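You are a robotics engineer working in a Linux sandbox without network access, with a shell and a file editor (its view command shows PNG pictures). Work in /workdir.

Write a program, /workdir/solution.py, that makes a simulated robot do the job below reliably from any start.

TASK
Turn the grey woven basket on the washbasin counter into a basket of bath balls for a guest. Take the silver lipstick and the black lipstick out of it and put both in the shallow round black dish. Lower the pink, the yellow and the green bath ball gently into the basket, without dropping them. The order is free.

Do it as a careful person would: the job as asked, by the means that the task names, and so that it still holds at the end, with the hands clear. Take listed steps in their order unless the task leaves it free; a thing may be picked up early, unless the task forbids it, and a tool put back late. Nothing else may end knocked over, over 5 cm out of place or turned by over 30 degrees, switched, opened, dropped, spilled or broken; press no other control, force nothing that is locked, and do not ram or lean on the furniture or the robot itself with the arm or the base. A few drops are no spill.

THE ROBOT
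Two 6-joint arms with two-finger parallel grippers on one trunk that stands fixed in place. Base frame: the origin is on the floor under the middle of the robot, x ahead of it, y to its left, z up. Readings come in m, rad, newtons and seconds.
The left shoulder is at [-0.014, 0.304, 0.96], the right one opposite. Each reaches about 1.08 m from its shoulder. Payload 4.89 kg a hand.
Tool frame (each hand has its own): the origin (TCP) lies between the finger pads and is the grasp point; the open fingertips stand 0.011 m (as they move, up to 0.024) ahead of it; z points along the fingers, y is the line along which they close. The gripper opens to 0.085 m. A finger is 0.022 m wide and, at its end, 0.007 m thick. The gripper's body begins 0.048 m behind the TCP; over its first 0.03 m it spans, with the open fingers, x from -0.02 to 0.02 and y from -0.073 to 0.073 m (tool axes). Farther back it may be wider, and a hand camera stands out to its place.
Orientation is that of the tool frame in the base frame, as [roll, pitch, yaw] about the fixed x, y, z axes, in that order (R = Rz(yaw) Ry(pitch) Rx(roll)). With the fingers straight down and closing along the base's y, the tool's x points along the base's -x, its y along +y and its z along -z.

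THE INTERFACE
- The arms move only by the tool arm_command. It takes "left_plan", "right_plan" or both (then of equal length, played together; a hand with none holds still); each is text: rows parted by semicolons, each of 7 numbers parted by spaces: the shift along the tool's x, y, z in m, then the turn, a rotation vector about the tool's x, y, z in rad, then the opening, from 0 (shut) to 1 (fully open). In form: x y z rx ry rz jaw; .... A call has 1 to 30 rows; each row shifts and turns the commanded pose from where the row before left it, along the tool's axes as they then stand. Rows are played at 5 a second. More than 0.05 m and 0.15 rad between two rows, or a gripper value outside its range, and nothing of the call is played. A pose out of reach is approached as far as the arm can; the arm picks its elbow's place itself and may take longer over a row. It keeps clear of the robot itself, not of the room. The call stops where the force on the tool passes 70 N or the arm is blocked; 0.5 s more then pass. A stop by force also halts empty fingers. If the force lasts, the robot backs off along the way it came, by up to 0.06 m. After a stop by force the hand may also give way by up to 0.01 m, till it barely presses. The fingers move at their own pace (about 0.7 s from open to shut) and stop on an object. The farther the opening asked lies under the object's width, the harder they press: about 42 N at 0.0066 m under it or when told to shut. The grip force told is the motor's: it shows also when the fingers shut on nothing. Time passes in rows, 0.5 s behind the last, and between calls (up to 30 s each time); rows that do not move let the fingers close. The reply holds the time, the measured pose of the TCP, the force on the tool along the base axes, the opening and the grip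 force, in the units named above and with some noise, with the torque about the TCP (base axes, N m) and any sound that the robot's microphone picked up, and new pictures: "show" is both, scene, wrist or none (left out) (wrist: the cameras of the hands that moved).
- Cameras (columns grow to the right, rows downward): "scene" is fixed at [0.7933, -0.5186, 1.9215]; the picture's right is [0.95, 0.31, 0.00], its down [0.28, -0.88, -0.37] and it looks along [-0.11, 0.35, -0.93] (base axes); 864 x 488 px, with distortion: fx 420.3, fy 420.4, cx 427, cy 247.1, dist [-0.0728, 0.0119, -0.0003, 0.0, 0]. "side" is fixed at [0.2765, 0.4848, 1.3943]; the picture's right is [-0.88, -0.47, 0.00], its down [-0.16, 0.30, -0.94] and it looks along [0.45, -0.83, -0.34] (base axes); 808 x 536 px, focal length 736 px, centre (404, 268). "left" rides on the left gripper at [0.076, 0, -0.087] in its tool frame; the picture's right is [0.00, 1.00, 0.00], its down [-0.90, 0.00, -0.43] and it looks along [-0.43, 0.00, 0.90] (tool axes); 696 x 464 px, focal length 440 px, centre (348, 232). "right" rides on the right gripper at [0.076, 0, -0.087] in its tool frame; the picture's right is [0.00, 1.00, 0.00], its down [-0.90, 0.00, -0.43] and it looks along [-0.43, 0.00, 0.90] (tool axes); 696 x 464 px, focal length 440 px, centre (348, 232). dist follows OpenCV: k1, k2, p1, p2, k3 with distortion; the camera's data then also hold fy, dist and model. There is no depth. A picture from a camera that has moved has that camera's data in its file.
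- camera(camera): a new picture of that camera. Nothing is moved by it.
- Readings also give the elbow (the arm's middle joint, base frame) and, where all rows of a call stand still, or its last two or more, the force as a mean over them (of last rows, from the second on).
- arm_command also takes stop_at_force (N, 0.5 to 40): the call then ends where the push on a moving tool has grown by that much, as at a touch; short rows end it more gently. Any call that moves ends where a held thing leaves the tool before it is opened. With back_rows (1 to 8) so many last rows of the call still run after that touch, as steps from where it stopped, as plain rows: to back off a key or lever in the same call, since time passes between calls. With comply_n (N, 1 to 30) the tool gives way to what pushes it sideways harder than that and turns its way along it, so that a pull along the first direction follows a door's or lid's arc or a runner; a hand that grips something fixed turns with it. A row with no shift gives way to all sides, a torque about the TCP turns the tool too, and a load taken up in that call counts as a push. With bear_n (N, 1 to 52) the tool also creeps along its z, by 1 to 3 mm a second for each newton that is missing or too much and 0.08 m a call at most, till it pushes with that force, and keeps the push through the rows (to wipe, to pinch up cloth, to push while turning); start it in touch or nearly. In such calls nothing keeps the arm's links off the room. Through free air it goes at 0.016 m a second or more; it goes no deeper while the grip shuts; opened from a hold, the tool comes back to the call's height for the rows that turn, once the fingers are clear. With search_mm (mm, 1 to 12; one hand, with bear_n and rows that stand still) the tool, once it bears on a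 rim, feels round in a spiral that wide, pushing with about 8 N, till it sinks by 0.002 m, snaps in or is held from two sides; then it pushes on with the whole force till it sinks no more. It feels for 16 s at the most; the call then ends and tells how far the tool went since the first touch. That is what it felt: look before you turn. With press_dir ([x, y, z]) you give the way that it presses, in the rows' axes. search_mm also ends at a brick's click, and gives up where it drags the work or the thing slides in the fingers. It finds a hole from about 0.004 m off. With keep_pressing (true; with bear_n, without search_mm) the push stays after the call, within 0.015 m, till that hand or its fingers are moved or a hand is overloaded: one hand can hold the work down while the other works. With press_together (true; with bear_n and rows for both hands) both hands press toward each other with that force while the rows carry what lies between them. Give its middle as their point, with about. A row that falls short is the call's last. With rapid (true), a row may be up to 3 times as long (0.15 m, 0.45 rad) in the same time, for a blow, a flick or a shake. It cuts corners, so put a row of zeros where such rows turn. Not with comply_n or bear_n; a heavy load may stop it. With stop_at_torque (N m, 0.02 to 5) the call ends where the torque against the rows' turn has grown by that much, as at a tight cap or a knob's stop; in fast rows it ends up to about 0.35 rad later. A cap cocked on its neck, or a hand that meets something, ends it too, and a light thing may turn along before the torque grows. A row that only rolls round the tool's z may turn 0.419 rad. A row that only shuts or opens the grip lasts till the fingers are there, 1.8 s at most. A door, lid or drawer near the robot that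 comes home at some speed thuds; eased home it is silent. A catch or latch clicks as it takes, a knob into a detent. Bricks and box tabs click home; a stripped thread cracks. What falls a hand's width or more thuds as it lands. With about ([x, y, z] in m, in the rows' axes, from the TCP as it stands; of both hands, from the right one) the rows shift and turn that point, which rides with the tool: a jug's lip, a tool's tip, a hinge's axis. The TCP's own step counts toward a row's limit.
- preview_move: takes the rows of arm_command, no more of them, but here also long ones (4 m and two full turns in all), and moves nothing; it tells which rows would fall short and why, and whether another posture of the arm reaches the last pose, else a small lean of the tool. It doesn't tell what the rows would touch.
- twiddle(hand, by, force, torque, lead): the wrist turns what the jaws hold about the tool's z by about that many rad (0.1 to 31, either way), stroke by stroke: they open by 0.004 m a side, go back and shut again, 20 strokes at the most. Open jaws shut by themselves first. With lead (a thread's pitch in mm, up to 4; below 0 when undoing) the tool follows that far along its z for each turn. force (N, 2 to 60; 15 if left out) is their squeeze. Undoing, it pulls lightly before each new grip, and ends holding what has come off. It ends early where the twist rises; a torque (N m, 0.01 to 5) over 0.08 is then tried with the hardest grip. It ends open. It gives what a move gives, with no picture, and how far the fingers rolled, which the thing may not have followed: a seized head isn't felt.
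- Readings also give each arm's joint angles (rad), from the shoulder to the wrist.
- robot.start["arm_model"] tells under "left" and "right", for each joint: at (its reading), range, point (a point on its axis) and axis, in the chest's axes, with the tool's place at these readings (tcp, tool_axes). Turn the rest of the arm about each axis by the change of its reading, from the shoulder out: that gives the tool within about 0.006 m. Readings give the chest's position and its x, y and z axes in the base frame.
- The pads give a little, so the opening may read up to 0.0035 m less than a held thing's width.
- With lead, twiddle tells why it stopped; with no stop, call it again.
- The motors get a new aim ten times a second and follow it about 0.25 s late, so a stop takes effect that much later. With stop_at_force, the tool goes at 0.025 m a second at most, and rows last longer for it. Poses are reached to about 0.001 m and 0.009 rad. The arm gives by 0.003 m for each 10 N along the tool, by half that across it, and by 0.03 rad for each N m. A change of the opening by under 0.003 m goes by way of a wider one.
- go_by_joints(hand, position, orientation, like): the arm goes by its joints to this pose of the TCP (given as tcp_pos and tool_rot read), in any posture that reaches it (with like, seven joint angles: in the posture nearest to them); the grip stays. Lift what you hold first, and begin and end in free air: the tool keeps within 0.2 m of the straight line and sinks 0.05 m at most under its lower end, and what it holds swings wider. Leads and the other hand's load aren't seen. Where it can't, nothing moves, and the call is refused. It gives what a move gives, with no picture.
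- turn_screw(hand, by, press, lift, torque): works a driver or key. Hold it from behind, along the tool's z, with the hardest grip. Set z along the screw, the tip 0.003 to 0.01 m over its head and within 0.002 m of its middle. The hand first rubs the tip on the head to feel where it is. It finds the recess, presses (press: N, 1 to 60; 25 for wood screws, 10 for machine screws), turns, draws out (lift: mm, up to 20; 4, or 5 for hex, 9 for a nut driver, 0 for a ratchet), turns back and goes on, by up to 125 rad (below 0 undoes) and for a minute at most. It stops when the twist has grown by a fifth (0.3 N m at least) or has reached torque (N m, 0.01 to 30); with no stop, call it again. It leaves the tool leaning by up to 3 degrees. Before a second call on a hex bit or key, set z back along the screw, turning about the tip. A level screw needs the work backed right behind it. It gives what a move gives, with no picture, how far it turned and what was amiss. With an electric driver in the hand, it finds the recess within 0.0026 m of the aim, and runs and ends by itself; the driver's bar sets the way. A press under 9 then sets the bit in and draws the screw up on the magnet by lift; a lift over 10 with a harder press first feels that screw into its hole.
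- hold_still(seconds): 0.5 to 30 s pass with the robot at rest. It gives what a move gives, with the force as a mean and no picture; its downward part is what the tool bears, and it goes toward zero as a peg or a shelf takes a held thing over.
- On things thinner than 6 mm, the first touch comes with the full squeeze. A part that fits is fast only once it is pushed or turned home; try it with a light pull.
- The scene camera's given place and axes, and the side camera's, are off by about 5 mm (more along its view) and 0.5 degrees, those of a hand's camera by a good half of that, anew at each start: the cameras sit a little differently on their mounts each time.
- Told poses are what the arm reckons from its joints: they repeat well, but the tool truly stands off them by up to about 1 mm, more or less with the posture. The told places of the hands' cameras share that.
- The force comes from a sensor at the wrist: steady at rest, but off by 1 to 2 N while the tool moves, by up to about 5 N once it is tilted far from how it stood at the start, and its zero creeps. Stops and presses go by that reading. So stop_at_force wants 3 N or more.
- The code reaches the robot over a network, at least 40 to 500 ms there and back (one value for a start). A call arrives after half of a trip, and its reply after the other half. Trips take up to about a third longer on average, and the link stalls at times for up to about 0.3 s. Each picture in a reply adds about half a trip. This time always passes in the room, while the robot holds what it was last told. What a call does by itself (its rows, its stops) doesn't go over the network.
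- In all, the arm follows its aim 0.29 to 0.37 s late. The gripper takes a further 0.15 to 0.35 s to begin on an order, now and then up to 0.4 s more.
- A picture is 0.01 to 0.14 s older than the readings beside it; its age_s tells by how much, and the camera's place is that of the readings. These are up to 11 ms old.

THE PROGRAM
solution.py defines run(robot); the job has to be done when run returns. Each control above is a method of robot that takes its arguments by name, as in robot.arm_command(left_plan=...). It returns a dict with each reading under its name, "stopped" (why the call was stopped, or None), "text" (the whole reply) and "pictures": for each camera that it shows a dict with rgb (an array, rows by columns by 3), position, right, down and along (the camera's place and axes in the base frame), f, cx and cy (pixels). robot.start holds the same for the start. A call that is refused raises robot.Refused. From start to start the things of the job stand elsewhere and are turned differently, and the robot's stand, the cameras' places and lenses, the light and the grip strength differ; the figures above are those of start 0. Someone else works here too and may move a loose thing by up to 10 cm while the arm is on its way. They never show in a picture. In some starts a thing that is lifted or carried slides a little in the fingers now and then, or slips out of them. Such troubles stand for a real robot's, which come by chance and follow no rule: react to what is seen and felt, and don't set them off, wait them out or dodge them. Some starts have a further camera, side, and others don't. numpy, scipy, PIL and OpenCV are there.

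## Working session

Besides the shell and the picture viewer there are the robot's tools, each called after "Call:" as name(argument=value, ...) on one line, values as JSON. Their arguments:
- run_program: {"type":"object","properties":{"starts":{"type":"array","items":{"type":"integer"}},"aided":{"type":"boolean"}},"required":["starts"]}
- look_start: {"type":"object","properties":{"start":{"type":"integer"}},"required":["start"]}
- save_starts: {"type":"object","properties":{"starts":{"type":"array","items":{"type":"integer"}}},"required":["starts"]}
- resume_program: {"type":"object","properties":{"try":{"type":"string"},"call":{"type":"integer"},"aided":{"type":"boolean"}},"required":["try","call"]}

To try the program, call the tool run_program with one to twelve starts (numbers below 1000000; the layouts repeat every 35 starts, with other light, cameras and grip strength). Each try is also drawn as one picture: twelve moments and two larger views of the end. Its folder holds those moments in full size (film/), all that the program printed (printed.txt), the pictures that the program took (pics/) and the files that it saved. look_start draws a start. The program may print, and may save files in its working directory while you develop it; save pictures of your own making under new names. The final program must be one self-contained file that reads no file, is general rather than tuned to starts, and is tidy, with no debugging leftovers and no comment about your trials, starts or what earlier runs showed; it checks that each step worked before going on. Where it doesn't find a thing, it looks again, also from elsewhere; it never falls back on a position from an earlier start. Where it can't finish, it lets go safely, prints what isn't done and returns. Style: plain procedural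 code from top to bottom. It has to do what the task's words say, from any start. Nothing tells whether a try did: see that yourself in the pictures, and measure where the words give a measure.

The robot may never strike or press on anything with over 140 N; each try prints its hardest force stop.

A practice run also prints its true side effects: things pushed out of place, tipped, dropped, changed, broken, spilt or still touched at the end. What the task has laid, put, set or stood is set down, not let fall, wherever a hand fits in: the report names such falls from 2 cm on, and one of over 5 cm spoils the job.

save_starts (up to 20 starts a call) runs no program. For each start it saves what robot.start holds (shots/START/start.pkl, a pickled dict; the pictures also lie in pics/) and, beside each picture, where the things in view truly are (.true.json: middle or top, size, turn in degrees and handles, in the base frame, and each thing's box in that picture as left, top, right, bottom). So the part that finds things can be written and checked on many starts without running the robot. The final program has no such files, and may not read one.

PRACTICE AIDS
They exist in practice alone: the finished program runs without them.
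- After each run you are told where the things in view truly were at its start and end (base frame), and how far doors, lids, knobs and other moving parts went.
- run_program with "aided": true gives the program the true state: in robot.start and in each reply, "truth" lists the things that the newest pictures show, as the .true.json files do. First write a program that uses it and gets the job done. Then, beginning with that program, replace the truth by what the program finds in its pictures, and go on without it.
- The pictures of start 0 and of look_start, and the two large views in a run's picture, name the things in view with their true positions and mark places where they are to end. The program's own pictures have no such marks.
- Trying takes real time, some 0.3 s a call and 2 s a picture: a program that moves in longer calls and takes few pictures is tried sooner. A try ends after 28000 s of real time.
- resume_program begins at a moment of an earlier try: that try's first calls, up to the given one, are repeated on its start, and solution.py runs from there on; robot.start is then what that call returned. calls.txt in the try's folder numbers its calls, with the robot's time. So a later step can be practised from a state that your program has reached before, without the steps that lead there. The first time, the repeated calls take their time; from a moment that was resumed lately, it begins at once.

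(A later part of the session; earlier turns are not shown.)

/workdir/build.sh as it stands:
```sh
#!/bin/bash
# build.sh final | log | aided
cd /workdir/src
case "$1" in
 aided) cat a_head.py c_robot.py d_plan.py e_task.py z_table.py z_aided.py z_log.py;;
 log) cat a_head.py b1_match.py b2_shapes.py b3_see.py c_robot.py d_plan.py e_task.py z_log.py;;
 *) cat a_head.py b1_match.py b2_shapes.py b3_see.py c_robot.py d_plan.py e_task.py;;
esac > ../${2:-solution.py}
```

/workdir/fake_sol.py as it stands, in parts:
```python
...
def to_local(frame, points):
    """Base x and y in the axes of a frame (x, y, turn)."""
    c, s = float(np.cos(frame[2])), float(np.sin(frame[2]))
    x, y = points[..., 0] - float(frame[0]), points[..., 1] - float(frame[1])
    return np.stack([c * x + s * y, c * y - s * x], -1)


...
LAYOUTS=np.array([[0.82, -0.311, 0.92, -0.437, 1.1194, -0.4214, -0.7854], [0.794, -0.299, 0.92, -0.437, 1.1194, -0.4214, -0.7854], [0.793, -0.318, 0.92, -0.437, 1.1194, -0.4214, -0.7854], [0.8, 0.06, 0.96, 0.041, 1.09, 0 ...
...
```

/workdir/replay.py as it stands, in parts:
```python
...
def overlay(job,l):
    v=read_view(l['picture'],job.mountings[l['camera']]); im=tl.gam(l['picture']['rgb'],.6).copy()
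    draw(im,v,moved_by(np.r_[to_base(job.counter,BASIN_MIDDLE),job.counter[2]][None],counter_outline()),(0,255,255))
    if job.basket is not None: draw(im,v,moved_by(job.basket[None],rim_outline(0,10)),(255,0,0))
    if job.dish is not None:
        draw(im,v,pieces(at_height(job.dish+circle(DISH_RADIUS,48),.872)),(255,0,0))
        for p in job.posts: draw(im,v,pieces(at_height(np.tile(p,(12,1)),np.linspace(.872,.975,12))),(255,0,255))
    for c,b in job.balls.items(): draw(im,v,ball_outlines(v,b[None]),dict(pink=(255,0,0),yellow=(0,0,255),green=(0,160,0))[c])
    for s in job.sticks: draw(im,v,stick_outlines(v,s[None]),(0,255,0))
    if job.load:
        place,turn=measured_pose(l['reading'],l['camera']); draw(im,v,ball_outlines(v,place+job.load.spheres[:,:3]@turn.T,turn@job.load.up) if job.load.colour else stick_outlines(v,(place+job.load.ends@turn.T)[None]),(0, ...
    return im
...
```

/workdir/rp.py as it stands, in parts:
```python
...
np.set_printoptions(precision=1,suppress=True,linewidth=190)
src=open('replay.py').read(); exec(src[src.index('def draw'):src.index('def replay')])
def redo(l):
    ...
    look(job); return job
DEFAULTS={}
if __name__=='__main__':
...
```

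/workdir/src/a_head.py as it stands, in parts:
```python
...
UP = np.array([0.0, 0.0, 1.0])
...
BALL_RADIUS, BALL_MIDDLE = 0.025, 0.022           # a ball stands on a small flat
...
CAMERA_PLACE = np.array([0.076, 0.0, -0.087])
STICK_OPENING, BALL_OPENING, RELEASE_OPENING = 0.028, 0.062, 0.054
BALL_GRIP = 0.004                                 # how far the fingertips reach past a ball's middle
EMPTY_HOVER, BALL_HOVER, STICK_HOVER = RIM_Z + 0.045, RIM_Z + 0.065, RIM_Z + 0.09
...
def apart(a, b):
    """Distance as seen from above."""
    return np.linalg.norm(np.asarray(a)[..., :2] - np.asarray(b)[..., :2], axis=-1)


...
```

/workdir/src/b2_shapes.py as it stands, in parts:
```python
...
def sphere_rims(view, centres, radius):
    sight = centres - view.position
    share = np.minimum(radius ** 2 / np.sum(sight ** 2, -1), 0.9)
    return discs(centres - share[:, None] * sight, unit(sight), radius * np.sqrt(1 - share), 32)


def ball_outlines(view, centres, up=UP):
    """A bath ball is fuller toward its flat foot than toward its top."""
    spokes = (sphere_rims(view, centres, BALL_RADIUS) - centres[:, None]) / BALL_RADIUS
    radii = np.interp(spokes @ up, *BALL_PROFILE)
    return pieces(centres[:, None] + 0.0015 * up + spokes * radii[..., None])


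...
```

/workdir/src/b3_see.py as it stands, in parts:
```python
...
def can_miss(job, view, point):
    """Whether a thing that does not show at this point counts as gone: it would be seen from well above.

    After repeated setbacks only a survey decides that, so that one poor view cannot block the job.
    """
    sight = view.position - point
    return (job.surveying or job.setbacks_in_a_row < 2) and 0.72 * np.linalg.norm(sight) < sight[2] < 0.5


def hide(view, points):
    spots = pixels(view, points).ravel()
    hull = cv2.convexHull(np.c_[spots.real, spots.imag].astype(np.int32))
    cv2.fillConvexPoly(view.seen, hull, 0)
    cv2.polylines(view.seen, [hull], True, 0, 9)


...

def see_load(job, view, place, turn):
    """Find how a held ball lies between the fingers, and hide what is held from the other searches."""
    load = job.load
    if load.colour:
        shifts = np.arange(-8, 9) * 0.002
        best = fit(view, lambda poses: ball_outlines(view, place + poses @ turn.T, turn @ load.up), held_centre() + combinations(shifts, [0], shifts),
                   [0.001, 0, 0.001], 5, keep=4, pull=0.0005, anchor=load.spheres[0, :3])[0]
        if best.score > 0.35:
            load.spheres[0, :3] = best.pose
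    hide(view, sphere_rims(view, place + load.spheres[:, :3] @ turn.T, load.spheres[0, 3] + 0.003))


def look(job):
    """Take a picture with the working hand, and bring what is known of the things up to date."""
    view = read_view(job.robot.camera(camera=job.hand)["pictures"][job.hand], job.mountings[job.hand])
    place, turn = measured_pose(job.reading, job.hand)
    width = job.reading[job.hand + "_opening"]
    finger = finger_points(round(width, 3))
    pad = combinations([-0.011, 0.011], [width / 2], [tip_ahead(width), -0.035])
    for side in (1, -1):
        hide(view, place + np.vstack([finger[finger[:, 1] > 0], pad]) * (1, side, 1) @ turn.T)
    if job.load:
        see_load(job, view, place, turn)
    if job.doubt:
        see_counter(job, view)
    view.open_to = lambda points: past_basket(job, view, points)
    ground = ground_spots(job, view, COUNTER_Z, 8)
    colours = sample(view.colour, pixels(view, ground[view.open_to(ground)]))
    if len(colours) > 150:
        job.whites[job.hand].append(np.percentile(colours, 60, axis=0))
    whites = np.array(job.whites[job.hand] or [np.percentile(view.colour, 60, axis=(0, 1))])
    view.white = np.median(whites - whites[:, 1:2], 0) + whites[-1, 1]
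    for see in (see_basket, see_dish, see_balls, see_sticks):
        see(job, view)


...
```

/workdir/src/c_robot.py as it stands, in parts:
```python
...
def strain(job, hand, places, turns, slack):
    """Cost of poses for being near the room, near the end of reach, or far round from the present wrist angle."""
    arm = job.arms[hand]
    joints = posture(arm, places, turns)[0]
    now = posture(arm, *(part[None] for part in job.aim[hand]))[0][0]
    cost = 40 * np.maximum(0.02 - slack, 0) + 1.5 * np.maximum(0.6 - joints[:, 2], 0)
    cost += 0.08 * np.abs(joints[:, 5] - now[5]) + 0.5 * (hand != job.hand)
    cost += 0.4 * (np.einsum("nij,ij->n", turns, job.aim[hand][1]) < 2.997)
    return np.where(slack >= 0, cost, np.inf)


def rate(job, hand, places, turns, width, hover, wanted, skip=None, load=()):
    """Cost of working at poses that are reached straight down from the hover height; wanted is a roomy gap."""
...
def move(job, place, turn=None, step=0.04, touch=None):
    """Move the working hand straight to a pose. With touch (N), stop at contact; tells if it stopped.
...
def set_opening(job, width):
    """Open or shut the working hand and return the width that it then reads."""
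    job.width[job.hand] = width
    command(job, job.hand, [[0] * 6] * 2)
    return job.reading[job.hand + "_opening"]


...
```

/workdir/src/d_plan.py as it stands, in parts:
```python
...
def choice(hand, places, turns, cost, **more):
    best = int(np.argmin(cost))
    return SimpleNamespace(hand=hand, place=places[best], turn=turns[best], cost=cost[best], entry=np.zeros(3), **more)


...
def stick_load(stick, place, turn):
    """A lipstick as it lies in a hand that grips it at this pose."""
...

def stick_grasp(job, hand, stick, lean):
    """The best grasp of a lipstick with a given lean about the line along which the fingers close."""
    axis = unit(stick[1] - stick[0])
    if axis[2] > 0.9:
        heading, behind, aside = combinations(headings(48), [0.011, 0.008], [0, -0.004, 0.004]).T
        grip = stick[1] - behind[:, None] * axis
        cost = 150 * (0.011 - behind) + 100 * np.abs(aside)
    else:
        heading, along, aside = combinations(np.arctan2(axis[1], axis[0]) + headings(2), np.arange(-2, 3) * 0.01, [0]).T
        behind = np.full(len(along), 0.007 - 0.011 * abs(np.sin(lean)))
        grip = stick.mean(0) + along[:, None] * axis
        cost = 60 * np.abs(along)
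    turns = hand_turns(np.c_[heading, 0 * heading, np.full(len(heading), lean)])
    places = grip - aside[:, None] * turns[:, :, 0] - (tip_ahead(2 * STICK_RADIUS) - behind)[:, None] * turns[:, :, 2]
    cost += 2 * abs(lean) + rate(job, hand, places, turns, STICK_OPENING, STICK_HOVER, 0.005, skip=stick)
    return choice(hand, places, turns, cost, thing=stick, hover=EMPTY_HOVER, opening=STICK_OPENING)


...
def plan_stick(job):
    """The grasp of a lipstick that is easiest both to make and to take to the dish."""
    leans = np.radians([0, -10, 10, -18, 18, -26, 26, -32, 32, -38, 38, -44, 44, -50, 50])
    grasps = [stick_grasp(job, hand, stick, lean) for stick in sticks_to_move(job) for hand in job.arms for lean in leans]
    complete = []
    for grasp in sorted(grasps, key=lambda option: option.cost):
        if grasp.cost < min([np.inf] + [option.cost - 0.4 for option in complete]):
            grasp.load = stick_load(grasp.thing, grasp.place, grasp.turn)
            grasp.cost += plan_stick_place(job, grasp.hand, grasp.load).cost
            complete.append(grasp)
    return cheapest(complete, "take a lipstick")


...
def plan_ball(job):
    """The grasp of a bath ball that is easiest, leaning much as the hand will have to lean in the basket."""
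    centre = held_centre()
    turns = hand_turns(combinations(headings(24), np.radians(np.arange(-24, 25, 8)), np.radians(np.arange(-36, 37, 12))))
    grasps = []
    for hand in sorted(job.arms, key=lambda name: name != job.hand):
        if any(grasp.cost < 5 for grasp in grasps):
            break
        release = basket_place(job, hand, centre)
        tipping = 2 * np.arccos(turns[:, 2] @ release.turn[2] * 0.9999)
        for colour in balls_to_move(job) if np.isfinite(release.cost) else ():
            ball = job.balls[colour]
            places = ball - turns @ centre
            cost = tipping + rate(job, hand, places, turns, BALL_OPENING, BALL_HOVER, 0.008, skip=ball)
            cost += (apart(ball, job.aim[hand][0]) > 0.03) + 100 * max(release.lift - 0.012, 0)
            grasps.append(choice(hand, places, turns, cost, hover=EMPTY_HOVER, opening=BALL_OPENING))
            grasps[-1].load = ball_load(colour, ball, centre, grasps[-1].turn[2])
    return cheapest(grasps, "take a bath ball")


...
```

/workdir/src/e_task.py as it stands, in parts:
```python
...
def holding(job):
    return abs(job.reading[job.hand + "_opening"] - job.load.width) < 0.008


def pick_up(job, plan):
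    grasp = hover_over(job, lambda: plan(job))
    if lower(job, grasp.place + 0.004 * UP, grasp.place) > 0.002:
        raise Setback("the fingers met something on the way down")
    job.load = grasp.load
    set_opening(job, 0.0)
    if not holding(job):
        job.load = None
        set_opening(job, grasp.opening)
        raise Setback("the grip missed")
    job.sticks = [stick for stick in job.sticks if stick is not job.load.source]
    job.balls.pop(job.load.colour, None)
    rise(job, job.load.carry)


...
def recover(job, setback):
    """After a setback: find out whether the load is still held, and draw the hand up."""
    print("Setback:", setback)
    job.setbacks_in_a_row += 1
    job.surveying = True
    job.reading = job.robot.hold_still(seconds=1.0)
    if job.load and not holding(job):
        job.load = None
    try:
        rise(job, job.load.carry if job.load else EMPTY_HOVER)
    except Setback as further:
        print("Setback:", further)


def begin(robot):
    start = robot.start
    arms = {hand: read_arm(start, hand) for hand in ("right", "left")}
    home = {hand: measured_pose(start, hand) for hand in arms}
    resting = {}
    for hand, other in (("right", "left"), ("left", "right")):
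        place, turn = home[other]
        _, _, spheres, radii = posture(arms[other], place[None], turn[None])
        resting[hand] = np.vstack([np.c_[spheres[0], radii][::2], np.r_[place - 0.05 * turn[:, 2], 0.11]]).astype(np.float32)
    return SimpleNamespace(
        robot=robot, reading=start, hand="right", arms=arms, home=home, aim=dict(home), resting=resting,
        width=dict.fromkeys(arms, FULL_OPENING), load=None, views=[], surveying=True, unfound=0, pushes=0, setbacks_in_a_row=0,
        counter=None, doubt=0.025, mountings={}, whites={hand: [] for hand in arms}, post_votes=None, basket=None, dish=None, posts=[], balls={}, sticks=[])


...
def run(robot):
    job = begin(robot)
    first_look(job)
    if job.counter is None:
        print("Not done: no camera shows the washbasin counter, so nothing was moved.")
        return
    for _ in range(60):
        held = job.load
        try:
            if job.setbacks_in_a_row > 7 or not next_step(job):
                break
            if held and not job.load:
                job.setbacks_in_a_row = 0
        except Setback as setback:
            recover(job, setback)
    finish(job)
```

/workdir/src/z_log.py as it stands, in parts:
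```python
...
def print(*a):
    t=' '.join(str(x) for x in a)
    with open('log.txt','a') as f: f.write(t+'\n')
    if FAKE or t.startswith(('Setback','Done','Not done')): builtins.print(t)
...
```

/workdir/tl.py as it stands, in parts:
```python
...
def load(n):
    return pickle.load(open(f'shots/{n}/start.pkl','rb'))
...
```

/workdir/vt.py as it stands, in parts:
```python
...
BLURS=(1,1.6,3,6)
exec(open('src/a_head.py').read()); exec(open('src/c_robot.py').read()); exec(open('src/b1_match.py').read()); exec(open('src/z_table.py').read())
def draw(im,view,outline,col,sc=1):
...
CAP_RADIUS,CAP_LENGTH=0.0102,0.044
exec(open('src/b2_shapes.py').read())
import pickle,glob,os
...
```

```bash
cd /workdir; python - <<'EOF'
def sub(f,a,b):
    s=open(f).read(); assert s.count(a)==1,(f,a,s.count(a)); open(f,'w').write(s.replace(a,b))
s=open('src/b3_see.py').read()
a=s.index('def see_load'); b=s.index('def look(job)')
open('src/b3_see.py','w').write(s[:a]+s[b:])
sub('src/b3_see.py',"        see_load(job, view, place, turn)\n","        hide(view, sphere_rims(view, place + job.load.spheres[:, :3] @ turn.T, job.load.spheres[0, 3] + 0.004))\n")
sub('src/b2_shapes.py',"def ball_outlines(view, centres, up=UP):","def ball_outlines(view, centres):")
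sub('src/b2_shapes.py',"spokes @ up,","spokes[..., 2],")
sub('src/b2_shapes.py',"0.0015 * up","0.0015 * UP")
sub('src/a_head.py',"STICK_OPENING, BALL_OPENING, RELEASE_OPENING = 0.028, 0.062, 0.054","STICK_OPENINGS, BALL_OPENINGS, RELEASE_OPENING = (0.034, 0.028), (0.07, 0.06), 0.054")
sub('src/d_plan.py',"""    cost += 2 * abs(lean) + rate(job, hand, places, turns, STICK_OPENING, STICK_HOVER, 0.005, skip=stick)
    return choice(hand, places, turns, cost, thing=stick, hover=EMPTY_HOVER, opening=STICK_OPENING)
""","""    grasp = best_grasp(job, hand, stick, places, turns, cost + 2 * abs(lean), STICK_OPENINGS, STICK_HOVER, 0.005)
    grasp.load = stick_load(stick, grasp.place, grasp.turn)
    return grasp
""")
sub('src/d_plan.py',"def stick_grasp(",'''def best_grasp(job, hand, thing, places, turns, cost, openings, carry, wanted):
    """The cheapest of many grasps of a thing, with the wider of two openings where there is room for it."""
    narrow = cost + rate(job, hand, places, turns, openings[1], carry, wanted, skip=thing) + 0.4
    wide, rows = np.full(len(cost), np.inf), np.argsort(narrow)[:40]
    wide[rows] = cost[rows] + rate(job, hand, places[rows], turns[rows], openings[0], carry, wanted, skip=thing)
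    opening = openings[0] if wide.min() < narrow.min() else openings[1]
    return choice(hand, places, turns, np.minimum(wide, narrow), hover=EMPTY_HOVER, opening=opening)


def stick_grasp(''')
sub('src/d_plan.py',"            grasp.load = stick_load(grasp.thing, grasp.place, grasp.turn)\n","")
sub('src/d_plan.py',"""            places = ball - turns @ centre
            cost = tipping + rate(job, hand, places, turns, BALL_OPENING, BALL_HOVER, 0.008, skip=ball)
            cost += (apart(ball, job.aim[hand][0]) > 0.03) + 100 * max(release.lift - 0.012, 0)
            grasps.append(choice(hand, places, turns, cost, hover=EMPTY_HOVER, opening=BALL_OPENING))
""","""            cost = tipping + (apart(ball, job.aim[hand][0]) > 0.03) + 100 * max(release.lift - 0.012, 0)
            grasps.append(best_grasp(job, hand, ball, ball - turns @ centre, turns, cost, BALL_OPENINGS, BALL_HOVER, 0.008))
""")
sub('src/c_robot.py','''    """Cost of poses for being near the room, near the end of reach, or far round from the present wrist angle."""''','''    """Cost of poses for being near the room or the end of reach, far from the present pose, or like a failed one."""''')
sub('src/c_robot.py',"    return np.where(slack >= 0, cost, np.inf)\n","""    for place, turn in job.failed_poses:
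        cost += (apart(places, place) < 0.012) & (np.einsum("nij,ij->n", turns, turn) > 2.85)
    return np.where(slack >= 0, cost, np.inf)
""")
s=open('src/e_task.py').read()
s=s.replace("    job.setbacks_in_a_row += 1\n","    job.failed_poses.append(job.aim[job.hand])\n").replace("job.setbacks_in_a_row = 0","job.failed_poses = []").replace("setbacks_in_a_row=0","failed_poses=[]").replace("job.setbacks_in_a_row","len(job.failed_poses)")
open('src/e_task.py','w').write(s)
sub('src/b3_see.py',"job.setbacks_in_a_row","len(job.failed_poses)")
sub('src/e_task.py',"""    set_opening(job, 0.0)
    if not holding(job):""","""    if 0.04 < set_opening(job, 0.0) < 2 * BALL_RADIUS - 0.0024 and job.load.colour:
        set_opening(job, grasp.opening)
        move(job, grasp.place + 0.003 * grasp.turn[:, 2], step=0.002, touch=3)
        set_opening(job, 0.0)
    if not holding(job):""")
s=open('replay.py').read()
s=s.replace("ball_outlines(v,place+job.load.spheres[:,:3]@turn.T,turn@job.load.up)","ball_outlines(v,place+job.load.spheres[:,:3]@turn.T)"); open('replay.py','w').write(s)
sub('rp.py','DEFAULTS={}','DEFAULTS=dict(failed_poses=[])')
EOF
cat fake.py src/z_aided.py
```

```text
import sys, time, numpy as np, tl, io, contextlib, traceback
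from scipy.spatial.transform import Rotation as Rot
import fake_sol as S
S.FAKE=True
class Fake:
    class Refused(Exception): pass
    def __init__(s,n):
        s.start=tl.load(n); s.T=[dict(t,centre=np.array(t['centre'])) for t in tl.truth(n) if t['name'] in('bath fizzer','lipstick','ring dish','woven basket')]
        b=[t for t in s.T if t['name']=='woven basket'][0]; s.T=[t for t in s.T if t['name']!='lipstick']
        for q in ((.042,-.02),(.011,.024)): s.T.append(dict(name='lipstick',centre=S.at_height(S.to_base([*b['centre'][:2],np.radians(b['yaw'])],q),.887),size=[.02,.02,.067],tilt=0))
        s.start['truth']=s.truth(); s.pose={h:S.measured_pose(s.start,h) for h in('left','right')}; s.w={h:.085 for h in s.pose}; s.held=None; s.t=0; s.falls=[]; s.hands=set()
    def truth(s): return [dict(t,centre=list(t['centre'])) for t in s.T]
    def reply(s,stop=None):
        r=dict(stopped=stop,text='',clock=s.t)
        for h,(p,R) in s.pose.items():
            r[h+'_tcp_pos']=p; r[h+'_tool_rot']=Rot.from_matrix(R).as_euler('xyz'); r[h+'_opening']=s.w[h]; r[h+'_contact_force']=0
        return r
    def hold_still(s,seconds): return s.reply()
    def camera(s,camera):
        p,R=s.pose[camera]
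        return dict(truth=s.truth(),pictures={camera:dict(rgb=np.zeros((2,2,3),np.uint8),position=p+R@[.076,0,-.087],right=R[:,1],down=R@[-.9,0,-.43],along=R@[-.43,0,.9],f=440,cx=348,cy=232)})
    def arm_command(s,left_plan=None,right_plan=None,stop_at_force=None,show=None):
        h='left' if left_plan else 'right'; rows=[list(map(float,r.split())) for r in (left_plan or right_plan).split(';')]; s.hands.add(h)
        assert len(rows)<=30
        for r in rows:
            assert np.linalg.norm(r[:3])<=.05 and np.linalg.norm(r[3:6])<=.15,r
            p,R=s.pose[h]; d=R@r[:3]; p=p+d; R=R@Rot.from_rotvec(r[3:6]).as_matrix(); s.pose[h]=(p,R); s.t+=.2; w=r[6]*.085
            if s.held is None:
                near=[t for t in s.T if t['name'] in('bath fizzer','lipstick') and np.linalg.norm(t['centre']+[0,0,.028*(t['name']=='lipstick')]-(p+R[:,2]*.015))<.016]
                if w==0 and s.w[h]>0 and near: s.held=(near[0],(near[0]['centre']-p)@R); s.w[h]=near[0]['size'][0]; s.base=near[0]['centre'][2]+(.004 if near[0]['name']!='lipstick' else .001)
                else: s.w[h]=w
                if w==0 and s.held is None:
                    tip=p+R[:,2]*.022
                    for t in s.T:
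                        if t['name']=='bath fizzer' and abs(d[2])<1e-4 and np.linalg.norm(t['centre']-tip)<.036 and d@(t['centre']-tip)>0: t['centre']=t['centre']+d*[1,1,0]
            if s.held is not None:
                t,o=s.held; t['centre']=p+R@o
                if w>0: s.falls.append(round((t['centre'][2]-s.base)*1000)); t['centre'][2]=s.base; s.held=None; s.w[h]=w
                elif stop_at_force and d[2]<0 and t['centre'][2]<s.base: 
                    s.pose[h]=(p+[0,0,s.base-t['centre'][2]],R); return s.reply('touch')
        s.t+=.5
        return s.reply()
if __name__=='__main__':
    S.VERBOSE=False
    for n in map(int,sys.argv[1:]):
        f=Fake(n); t=time.time(); out=io.StringIO()
        with contextlib.redirect_stdout(out):
            try: S.run(f)
            except Exception: traceback.print_exc(file=out)
        open('/tmp/fake_%d.txt'%n,'w').write(out.getvalue()); L=out.getvalue().strip().split('\n')
        print(n,'cpu %.0f sim %.0f'%(time.time()-t,f.t),f.hands,'falls',f.falls,[l[9:] for l in L if l.startswith('Setback')][:3],L[-1][:150],flush=True)


def _names(truth,name): return [t for t in truth if t['name']==name]
def _proj(p,P):
    d=np.asarray(P)-p['position']; z=d@p['along']; return np.array([p['f']*(d@p['right'])/z+p['cx'],p['f']*(d@p['down'])/z+p['cy']])
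def _absorb(job,truth,pic):
    tcp=job.aim[job.hand][0]; turn=job.aim[job.hand][1]
    def inview(P):
        if pic is None: return True
        q=_proj(pic,P); return 30<q[0]<666 and 30<q[1]<250
    b=_names(truth,'woven basket')
    if b: job.basket=np.array([*b[0]['centre'][:2],np.radians(b[0]['yaw'])])
    elif job.basket is not None and inview(at_height(job.basket,RIM_Z)): job.basket=None
    d=_names(truth,'ring dish')
    if d:
        f=[*d[0]['centre'][:2],np.radians(d[0]['yaw'])]
        job.dish=to_base(f,(-0.0007,0.0018)); job.posts=[to_base(f,POST_LOCAL)]
    seen=[np.array(t['centre'])-[0,0,.002] for t in _names(truth,'bath fizzer')]
    if job.load and job.load.colour:
        held=[s for s in seen if np.linalg.norm(s-tcp)<0.04]
        if held:
            c=(held[0]-tcp)@turn; print('    ball in hand',(c*1000).round(1)); job.load.spheres[0,:3]=c*[1,0,1]
        seen=[s for s in seen if np.linalg.norm(s-tcp)>=0.04]
    old=dict(job.balls); new={}
    for c in list(old):
        m=[i for i,s in enumerate(seen) if np.linalg.norm(s-old[c])<0.02]
        if m: new[c]=seen.pop(m[0]); del old[c]
    for s in seen:
        free=[c for c in COLOURS if c not in new and not(job.load and job.load.colour==c)]
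        if not free: continue
        c=min(free,key=lambda c: np.linalg.norm(old[c]-s) if c in old else 0.11)
        if c in old: print('    BALL MOVED',old[c],s)
        new[c]=s; old.pop(c,None)
    new.update({c:s for c,s in old.items() if not inview(s) or in_basket(job,s)})
    job.balls=new
    sticks=[]; caps=_names(truth,'lipstick cap')
    for t in _names(truth,'lipstick'):
        c=np.array(t['centre']); cap=[np.array(k['centre']) for k in caps if np.linalg.norm(np.array(k['centre'])-c)<0.021]
        ax=unit(cap[0]-c) if cap and t['tilt']>5 else UP
        if t['tilt']>5: print('    TILTED',t,caps)
        if job.load and not job.load.colour and np.linalg.norm(c-tcp)<0.06:
            print('    stick in hand',((c-tcp)@turn*1000).round(1),'expected',(job.load.ends.T@[.535,.465]*1000).round(1)); continue
        sticks.append(np.array([c-0.0335*ax,c+0.0385*ax]))
    for s in job.sticks:
        if all(apart(s.mean(0),k.mean(0))>0.015 for k in sticks) and len(sticks)+bool(job.load and not job.load.colour)<2 and (not inview(s[1]) or job.load): sticks.append(s)
    job.sticks=sticks
POST_LOCAL=(0.052,0.014)
def first_look(job):
    truth=job.robot.start['truth']
    b=_names(truth,'woven basket')[0]['centre']; d=_names(truth,'ring dish')[0]['centre']
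    k=np.argmin(np.linalg.norm(LAYOUTS[:,:4]-[*b[:2],*d[:2]],axis=1)); print('layout',k)
    job.counter=LAYOUTS[k,4:]; job.doubt=0; _absorb(job,truth,None)
def look(job):
    r=job.robot.camera(camera=job.hand); _absorb(job,r['truth'],r['pictures'][job.hand])
    if job.basket is not None:
        print('    basket',(job.basket*[1,1,57.3]).round(3),'balls in',[(to_local(job.basket,b)*1000).round().tolist()+[round(b[2],3)] for b in job.balls.values() if in_basket(job,b)])
```

```bash
cd /workdir; ./build.sh aided fake_sol.py; (python fake.py 0 4 13 > /tmp/f1.txt 2>&1 & python fake.py 28 33 27 > /tmp/f2.txt 2>&1; wait); cat /tmp/f1.txt /tmp/f2.txt
```

```text
0 cpu 15 sim 168 {'right'} falls [0, 0, 0, 7, 11] [] Done: the lipsticks are in the dish, the balls in the basket.
4 cpu 14 sim 303 {'right'} falls [0, 0, 0, 26, 38] ["the ball could not be lowered nearer than 26 mm to the basket's floor", "the ball could not be lowered nearer than 26 mm to the basket's floor", "the ball could not be lowered nearer than 26 mm to the basket's floor"] Done: the lipsticks are in the dish, the balls in the basket.
13 cpu 12 sim 163 {'right'} falls [0, 0, 0, 7, 11] [] Done: the lipsticks are in the dish, the balls in the basket.
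28 cpu 13 sim 268 {'left', 'right'} falls [0, 0, 0, 19, 0] ["the ball could not be lowered nearer than 20 mm to the basket's floor", "the ball could not be lowered nearer than 44 mm to the basket's floor", "the ball could not be lowered nearer than 44 mm to the basket's floor"] Not done: the pink bath ball is not in the basket; the yellow bath ball is not in the basket
33 cpu 13 sim 239 {'right'} falls [0, 0, 0, 0, 11, 25] ["the ball could not be lowered nearer than 25 mm to the basket's floor", "the ball could not be lowered nearer than 24 mm to the basket's floor", "the ball could not be lowered nearer than 26 mm to the basket's floor"] Done: the lipsticks are in the dish, the balls in the basket.
27 cpu 13 sim 157 {'right'} falls [0, 0, 0, 7, 11] [] Done: the lipsticks are in the dish, the balls in the basket.
```

```bash
cd /workdir; for n in 4 33 28; do echo "--- $n"; grep -vE "camera|saw|in hand" /tmp/fake_$n.txt | cut -c1-140 | uniq | head -48; done; python - <<'EOF'
import fake_sol as S, numpy as np
for n in range(35):
    L=S.LAYOUTS[n]; print(n,'basket uv',S.to_local(L[4:],L[:2]).round(3),'dish',S.to_local(L[4:],L[2:4]).round(3),'xy',L[:2],end=' | ' if n%2==0 else '\n')
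EOF
```

```text
--- 4
layout 4
== survey
#1 t4.7 cpu0 arm r [0.8066, -0.3001, 1.185] [-180.0, -15.0, -60.0] F 0 w 0.085 ['']
    basket [  0.836  -0.235 140.01 ] balls in []
== pick_up plan_stick
    plan_stick right [ 0.8091 -0.2503  0.933 ] lean 18 cost 2.15   1.1s
#3 t5.6 cpu1 arm r [0.8066, -0.3001, 1.185] [-180.0, -15.0, -60.0] F 0 w 0.034 ['']
#4 t8.3 cpu1 arm r [0.8091, -0.2503, 0.983] [180.0, 18.0, -128.0] F 0 w 0.034 ['']
    basket [  0.836  -0.235 140.01 ] balls in []
    plan_stick right [ 0.8091 -0.2503  0.933 ] lean 18 cost 1.57   1.1s
#6 t9.0 cpu2 arm r [0.8091, -0.2503, 0.983] [180.0, 18.0, -128.0] F 0 w 0.034 ['']
#7 t11.5 cpu2 arm r [0.8091, -0.2503, 0.937] [180.0, 18.0, -128.0] F 0 w 0.034 ['']
#8 t12.6 cpu2 arm r [0.8091, -0.2503, 0.933] [180.0, 18.0, -128.0] F 0 w 0.034 ['']
#9 t13.5 cpu2 arm r [0.8091, -0.2503, 0.933] [180.0, 18.0, -128.0] F 0 w 0.02 ['']
#10 t14.8 cpu2 arm r [0.8091, -0.2503, 0.963] [180.0, 18.0, -128.0] F 0 w 0.02 ['']
#11 t16.1 cpu2 arm r [0.8091, -0.2503, 1.028] [180.0, 18.0, -128.0] F 0 w 0.02 ['']
== put_stick
#12 t18.8 cpu2 arm r [0.9065, -0.4179, 1.028] [-180.0, 18.0, 160.0] F 0 w 0.02 ['']
    basket [  0.836  -0.235 140.01 ] balls in []
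#14 t19.5 cpu2 arm r [0.9065, -0.4179, 1.028] [-180.0, 18.0, 160.0] F 0 w 0.02 ['']
#15 t23.0 cpu2 arm r [0.9066, -0.4179, 0.9545] [-180.0, 18.0, 160.0] F 0 w 0.02 ['']
    basket [  0.836  -0.235 140.01 ] balls in []
#17 t25.2 cpu2 arm r [0.9066, -0.4179, 0.934] [-180.0, 18.0, 160.0] F 0 w 0.02 ['']
#18 t26.1 cpu2 arm r [0.9066, -0.4179, 0.934] [-180.0, 18.0, 160.0] F 0 w 0.0299999 ['']
#19 t27.4 cpu2 arm r [0.9066, -0.4179, 0.964] [-180.0, 18.0, 160.0] F 0 w 0.0299999 ['']
#20 t28.1 cpu2 arm r [0.9066, -0.4179, 0.983] [-180.0, 18.0, 160.0] F 0 w 0.0299999 ['']
    basket [  0.836  -0.235 140.01 ] balls in []
== pick_up plan_stick
    plan_stick right [ 0.8054 -0.2013  0.9264] lean 44 cost 9.07   0.5s
#22 t29.0 cpu3 arm r [0.9066, -0.4179, 0.983] [-180.0, 18.0, 160.0] F 0 w 0.034 ['']
#23 t33.7 cpu3 arm r [0.8054, -0.2013, 0.983] [-180.0, -44.0, 37.0] F 0 w 0.034 ['']
    basket [  0.836  -0.235 140.01 ] balls in []
    plan_stick right [ 0.8054 -0.2013  0.9264] lean 44 cost 8.67   0.5s
#25 t34.4 cpu3 arm r [0.8054, -0.2013, 0.983] [-180.0, -44.0, 37.0] F 0 w 0.034 ['']
#26 t37.1 cpu3 arm r [0.8054, -0.2013, 0.9304] [-180.0, -44.0, 37.0] F 0 w 0.034 ['']
#27 t38.0 cpu3 arm r [0.8054, -0.2013, 0.9264] [-180.0, -44.0, 37.0] F 0 w 0.034 ['']
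#28 t38.9 cpu3 arm r [0.8054, -0.2013, 0.9264] [-180.0, -44.0, 37.0] F 0 w 0.02 ['']
#29 t40.2 cpu3 arm r [0.8054, -0.2013, 0.9564] [-180.0, -44.0, 37.0] F 0 w 0.02 ['']
#30 t41.5 cpu3 arm r [0.8054, -0.2013, 1.028] [-180.0, -44.0, 37.0] F 0 w 0.02 ['']
== put_stick
#31 t48.0 cpu4 arm r [0.8929, -0.3552, 1.028] [-146.0, 13.0, -133.0] F 0 w 0.02 ['']
#32 t51.3 cpu4 arm r [0.9337, -0.4269, 1.028] [180.0, -44.0, -50.0] F 0 w 0.02 ['']
    basket [  0.836  -0.235 140.01 ] balls in []
#34 t52.0 cpu4 arm r [0.9336, -0.4269, 1.028] [180.0, -44.0, -50.0] F 0 w 0.02 ['']
#35 t55.9 cpu4 arm r [0.9337, -0.4269, 0.9479] [180.0, -44.0, -50.0] F 0 w 0.02 ['']
    basket [  0.836  -0.235 140.01 ] balls in []
#37 t58.1 cpu4 arm r [0.9337, -0.427, 0.9274] [180.0, -44.0, -50.0] F 0 w 0.02 ['']
#38 t59.0 cpu4 arm r [0.9337, -0.427, 0.9274] [180.0, -44.0, -50.0] F 0 w 0.0299999 ['']
--- 33
layout 33
== survey
#1 t4.3 cpu0 arm r [0.8232, -0.0972, 1.1691] [180.0, -30.0, 75.0] F 0 w 0.085 ['']
    basket [ 8.6000e-01 -3.0000e-03  1.7001e+01] balls in []
== pick_up plan_stick
    plan_stick right [0.8635 0.0131 0.9303] lean 38 cost 2.66   0.9s
#3 t5.2 cpu1 arm r [0.8232, -0.0972, 1.1691] [180.0, -30.0, 75.0] F 0 w 0.034 ['']
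#4 t6.9 cpu1 arm r [0.8635, 0.0131, 0.983] [180.0, -38.0, 90.0] F 0 w 0.034 ['']
    basket [ 8.6000e-01 -3.0000e-03  1.7001e+01] balls in []
    plan_stick right [0.8635 0.0131 0.9303] lean 38 cost 2.26   0.9s
#6 t7.6 cpu2 arm r [0.8635, 0.0131, 0.983] [180.0, -38.0, 90.0] F 0 w 0.034 ['']
#7 t10.1 cpu2 arm r [0.8635, 0.0131, 0.9344] [180.0, -38.0, 90.0] F 0 w 0.034 ['']
#8 t11.2 cpu2 arm r [0.8635, 0.0131, 0.9304] [180.0, -38.0, 90.0] F 0 w 0.034 ['']
#9 t12.1 cpu2 arm r [0.8635, 0.0131, 0.9304] [180.0, -38.0, 90.0] F 0 w 0.02 ['']
#10 t13.4 cpu2 arm r [0.8635, 0.0131, 0.9604] [180.0, -38.0, 90.0] F 0 w 0.02 ['']
#11 t14.7 cpu2 arm r [0.8635, 0.0131, 1.028] [180.0, -38.0, 90.0] F 0 w 0.02 ['']
== put_stick
#12 t16.8 cpu2 arm r [0.9831, -0.0148, 1.028] [-180.0, -38.0, 40.0] F 0 w 0.02 ['']
    basket [ 8.6000e-01 -3.0000e-03  1.7001e+01] balls in []
#14 t17.5 cpu2 arm r [0.9831, -0.0148, 1.028] [-180.0, -38.0, 40.0] F 0 w 0.02 ['']
#15 t21.2 cpu2 arm r [0.9831, -0.0148, 0.9518] [-180.0, -38.0, 40.0] F 0 w 0.02 ['']
    basket [ 8.6000e-01 -3.0000e-03  1.7001e+01] balls in []
#17 t23.4 cpu2 arm r [0.9832, -0.0147, 0.9314] [-180.0, -38.0, 40.0] F 0 w 0.02 ['']
#18 t24.3 cpu2 arm r [0.9832, -0.0147, 0.9314] [-180.0, -38.0, 40.0] F 0 w 0.0299999 ['']
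#19 t25.6 cpu2 arm r [0.9832, -0.0147, 0.9614] [-180.0, -38.0, 40.0] F 0 w 0.0299999 ['']
#20 t26.5 cpu2 arm r [0.9832, -0.0147, 0.983] [-180.0, -38.0, 40.0] F 0 w 0.0299999 ['']
    basket [ 8.6000e-01 -3.0000e-03  1.7001e+01] balls in []
== pick_up plan_stick
    plan_stick right [ 0.9011 -0.0112  0.933 ] lean 18 cost 9.54   0.6s
#22 t27.4 cpu3 arm r [0.9832, -0.0147, 0.983] [-180.0, -38.0, 40.0] F 0 w 0.02799985 ['']
#23 t32.7 cpu3 arm r [0.9011, -0.0112, 0.983] [180.0, 18.0, -165.0] F 0 w 0.02799985 ['']
    basket [ 8.6000e-01 -3.0000e-03  1.7001e+01] balls in []
    plan_stick right [ 0.9011 -0.0112  0.933 ] lean 18 cost 8.78   0.7s
#25 t33.4 cpu3 arm r [0.9011, -0.0112, 0.983] [180.0, 18.0, -165.0] F 0 w 0.02799985 ['']
#26 t35.9 cpu3 arm r [0.9012, -0.0111, 0.937] [180.0, 18.0, -165.0] F 0 w 0.02799985 ['']
#27 t36.8 cpu3 arm r [0.9012, -0.0112, 0.933] [180.0, 18.0, -165.0] F 0 w 0.02799985 ['']
#28 t37.7 cpu3 arm r [0.9012, -0.0112, 0.933] [180.0, 18.0, -165.0] F 0 w 0.02 ['']
#29 t39.0 cpu3 arm r [0.9012, -0.0111, 0.963] [180.0, 18.0, -165.0] F 0 w 0.02 ['']
#30 t40.3 cpu3 arm r [0.9012, -0.0112, 1.028] [180.0, 18.0, -165.0] F 0 w 0.02 ['']
== put_stick
#31 t41.2 cpu3 arm r [0.8553, -0.0047, 1.028] [-180.0, 18.0, -160.0] F 0 w 0.02 ['']
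    basket [ 8.6000e-01 -3.0000e-03  1.7001e+01] balls in []
#33 t41.9 cpu3 arm r [0.8553, -0.0047, 1.028] [-180.0, 18.0, -160.0] F 0 w 0.02 ['']
#34 t45.4 cpu3 arm r [0.8553, -0.0047, 0.9536] [-180.0, 18.0, -160.0] F 0 w 0.02 ['']
    basket [ 8.6000e-01 -3.0000e-03  1.7001e+01] balls in []
#36 t47.6 cpu3 arm r [0.8553, -0.0047, 0.934] [-180.0, 18.0, -160.0] F 0 w 0.02 ['']
#37 t48.5 cpu3 arm r [0.8553, -0.0047, 0.934] [-180.0, 18.0, -160.0] F 0 w 0.0299999 ['']
#38 t49.8 cpu3 arm r [0.8553, -0.0047, 0.964] [-180.0, 18.0, -160.0] F 0 w 0.0299999 ['']
--- 28
layout 28
== survey
#1 t4.3 cpu0 arm r [0.7482, 0.1632, 1.1691] [180.0, -30.0, 60.0] F 0 w 0.085 ['']
    basket [  0.8     0.26  -90.007] balls in []
== pick_up plan_stick
    plan_stick left [0.8171 0.2437 0.9313] lean 32 cost 7.68   1.1s
#3 t8.6 cpu1 arm r [0.3877, -0.0221, 1.1997] [180.0, -0.0, -180.0] F 0 w 0.085 ['']
#4 t9.5 cpu1 arm l [0.4308, 0.358, 1.2945] [180.0, 0.0, 180.0] F 0 w 0.02799985 ['']
#5 t12.6 cpu1 arm l [0.8172, 0.2437, 0.983] [180.0, 32.0, -143.0] F 0 w 0.02799985 ['']
    basket [  0.8     0.26  -90.007] balls in []
    plan_stick left [0.8171 0.2437 0.9313] lean 32 cost 6.08   1.0s
#7 t13.3 cpu2 arm l [0.8172, 0.2437, 0.983] [180.0, 32.0, -143.0] F 0 w 0.02799985 ['']
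#8 t15.8 cpu2 arm l [0.8171, 0.2437, 0.9353] [180.0, 32.0, -143.0] F 0 w 0.02799985 ['']
#9 t16.9 cpu2 arm l [0.8171, 0.2437, 0.9313] [180.0, 32.0, -143.0] F 0 w 0.02799985 ['']
#10 t17.8 cpu2 arm l [0.8171, 0.2437, 0.9313] [180.0, 32.0, -143.0] F 0 w 0.02 ['']
#11 t19.1 cpu2 arm l [0.8171, 0.2437, 0.9613] [180.0, 32.0, -143.0] F 0 w 0.02 ['']
#12 t20.4 cpu2 arm l [0.8171, 0.2437, 1.028] [180.0, 32.0, -143.0] F 0 w 0.02 ['']
== put_stick
#13 t21.7 cpu2 arm l [0.9342, 0.2361, 1.028] [-180.0, 32.0, -140.0] F 0 w 0.02 ['']
    basket [  0.8     0.26  -90.007] balls in []
#15 t22.4 cpu2 arm l [0.9342, 0.2361, 1.028] [-180.0, 32.0, -140.0] F 0 w 0.02 ['']
#16 t26.1 cpu2 arm l [0.9342, 0.2361, 0.9529] [-180.0, 32.0, -140.0] F 0 w 0.02 ['']
    basket [  0.8     0.26  -90.007] balls in []
#18 t28.3 cpu2 arm l [0.9342, 0.2361, 0.9323] [-180.0, 32.0, -140.0] F 0 w 0.02 ['']
#19 t29.2 cpu2 arm l [0.9342, 0.2361, 0.9323] [-180.0, 32.0, -140.0] F 0 w 0.0299999 ['']
#20 t30.5 cpu2 arm l [0.9342, 0.2361, 0.9623] [-180.0, 32.0, -140.0] F 0 w 0.0299999 ['']
#21 t31.4 cpu2 arm l [0.9342, 0.2361, 0.983] [-180.0, 32.0, -140.0] F 0 w 0.0299999 ['']
    basket [  0.8     0.26  -90.007] balls in []
== pick_up plan_stick
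    plan_stick left [0.78   0.2168 0.9342] lean 18 cost 10.75   0.6s
#23 t32.3 cpu3 arm l [0.9342, 0.2361, 0.983] [-180.0, 32.0, -140.0] F 0 w 0.02799985 ['']
#24 t34.4 cpu3 arm l [0.78, 0.2168, 0.983] [-180.0, 18.0, -90.0] F 0 w 0.02799985 ['']
    basket [  0.8     0.26  -90.007] balls in []
    plan_stick left [0.78   0.2168 0.9342] lean 18 cost 9.79   0.6s
#26 t35.1 cpu3 arm l [0.78, 0.2168, 0.983] [-180.0, 18.0, -90.0] F 0 w 0.02799985 ['']
#27 t37.4 cpu3 arm l [0.78, 0.2167, 0.9382] [-180.0, 18.0, -90.0] F 0 w 0.02799985 ['']
#28 t38.5 cpu3 arm l [0.78, 0.2167, 0.9342] [-180.0, 18.0, -90.0] F 0 w 0.02799985 ['']
#29 t39.4 cpu3 arm l [0.78, 0.2167, 0.9342] [-180.0, 18.0, -90.0] F 0 w 0.02 ['']
#30 t40.7 cpu3 arm l [0.78, 0.2168, 0.9642] [-180.0, 18.0, -90.0] F 0 w 0.02 ['']
#31 t42.0 cpu3 arm l [0.78, 0.2168, 1.028] [-180.0, 18.0, -90.0] F 0 w 0.02 ['']
== put_stick
#32 t42.9 cpu3 arm l [0.8, 0.2428, 1.028] [-180.0, 18.0, -90.0] F 0 w 0.02 ['']
    basket [  0.8     0.26  -90.007] balls in []
#34 t43.6 cpu4 arm l [0.8, 0.2428, 1.028] [-180.0, 18.0, -90.0] F 0 w 0.02 ['']
#35 t47.1 cpu4 arm l [0.8, 0.2428, 0.9547] [-180.0, 18.0, -90.0] F 0 w 0.02 ['']
    basket [  0.8     0.26  -90.007] balls in []
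#37 t49.1 cpu4 arm l [0.8, 0.2428, 0.9352] [-180.0, 18.0, -90.0] F 0 w 0.02 ['']
#38 t50.0 cpu4 arm l [0.8, 0.2428, 0.9352] [-180.0, 18.0, -90.0] F 0 w 0.0299999 ['']
0 basket uv [-0.29  -0.134] dish [-0.13  -0.152] xy [ 0.82  -0.311] | 1 basket uv [-0.317 -0.144] dish [-0.13  -0.152] xy [ 0.794 -0.299]
2 basket uv [-0.304 -0.158] dish [-0.13  -0.152] xy [ 0.793 -0.318] | 3 basket uv [-0.29  -0.133] dish [-0.13  -0.152] xy [0.8  0.06]
4 basket uv [-0.332 -0.069] dish [-0.13  -0.152] xy [ 0.836 -0.235] | 5 basket uv [-0.305 -0.145] dish [-0.13  -0.152] xy [ 0.837 -0.344]
6 basket uv [-0.327 -0.122] dish [-0.13  -0.152] xy [ 0.802 -0.276] | 7 basket uv [-0.272 -0.127] dish [-0.13  -0.152] xy [ 0.416 -0.818]
8 basket uv [-0.29  -0.134] dish [-0.13  -0.152] xy [ 0.82  -0.311] | 9 basket uv [-0.271 -0.15 ] dish [-0.13  -0.152] xy [ 0.822 -0.336]
10 basket uv [-0.29  -0.133] dish [-0.13  -0.152] xy [ 0.85 -0.09] | 11 basket uv [-0.295 -0.144] dish [-0.13  -0.152] xy [ 0.809 -0.314]
12 basket uv [-0.297 -0.136] dish [-0.13  -0.152] xy [ 0.813 -0.308] | 13 basket uv [-0.331 -0.119] dish [-0.177 -0.139] xy [ 0.801 -0.343]
14 basket uv [-0.29  -0.147] dish [-0.13  -0.152] xy [ 0.775 -0.356] | 15 basket uv [-0.29  -0.133] dish [-0.13  -0.152] xy [ 0.785 -0.346]
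16 basket uv [-0.29  -0.134] dish [-0.13  -0.152] xy [ 0.82  -0.311] | 17 basket uv [-0.26  -0.156] dish [-0.13  -0.152] xy [ 0.825 -0.348]
18 basket uv [-0.29  -0.134] dish [-0.13  -0.152] xy [ 0.82  -0.311] | 19 basket uv [-0.309 -0.146] dish [-0.13  -0.152] xy [ 0.798 -0.306]
20 basket uv [-0.264 -0.152] dish [-0.13  -0.152] xy [ 0.825 -0.342] | 21 basket uv [-0.283 -0.157] dish [-0.13  -0.152] xy [ 0.596 -0.544]
22 basket uv [-0.29  -0.133] dish [-0.13  -0.152] xy [ 0.785 -0.346] | 23 basket uv [-0.324 -0.117] dish [-0.172 -0.167] xy [ 0.808 -0.275]
24 basket uv [-0.281 -0.157] dish [-0.13  -0.152] xy [ 0.81  -0.334] | 25 basket uv [-0.31  -0.136] dish [-0.13  -0.152] xy [ 0.804 -0.299]
26 basket uv [-0.316 -0.161] dish [-0.167 -0.136] xy [ 0.782 -0.312] | 27 basket uv [-0.329 -0.158] dish [-0.178 -0.176] xy [ 0.811 -0.337]
28 basket uv [-0.29  -0.133] dish [-0.13  -0.152] xy [0.8  0.26] | 29 basket uv [-0.29  -0.133] dish [-0.13  -0.152] xy [ 0.785 -0.346]
30 basket uv [-0.29  -0.134] dish [-0.13  -0.152] xy [ 0.82  -0.311] | 31 basket uv [-0.313 -0.161] dish [-0.13  -0.152] xy [0.777 0.032]
32 basket uv [-0.285 -0.158] dish [-0.13  -0.152] xy [ 0.806 -0.332] | 33 basket uv [-0.28  -0.146] dish [-0.13  -0.152] xy [ 0.86  -0.003]
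34 basket uv [-0.29  -0.133] dish [-0.13  -0.152] xy [ 0.41 -0.8 ] | 
```

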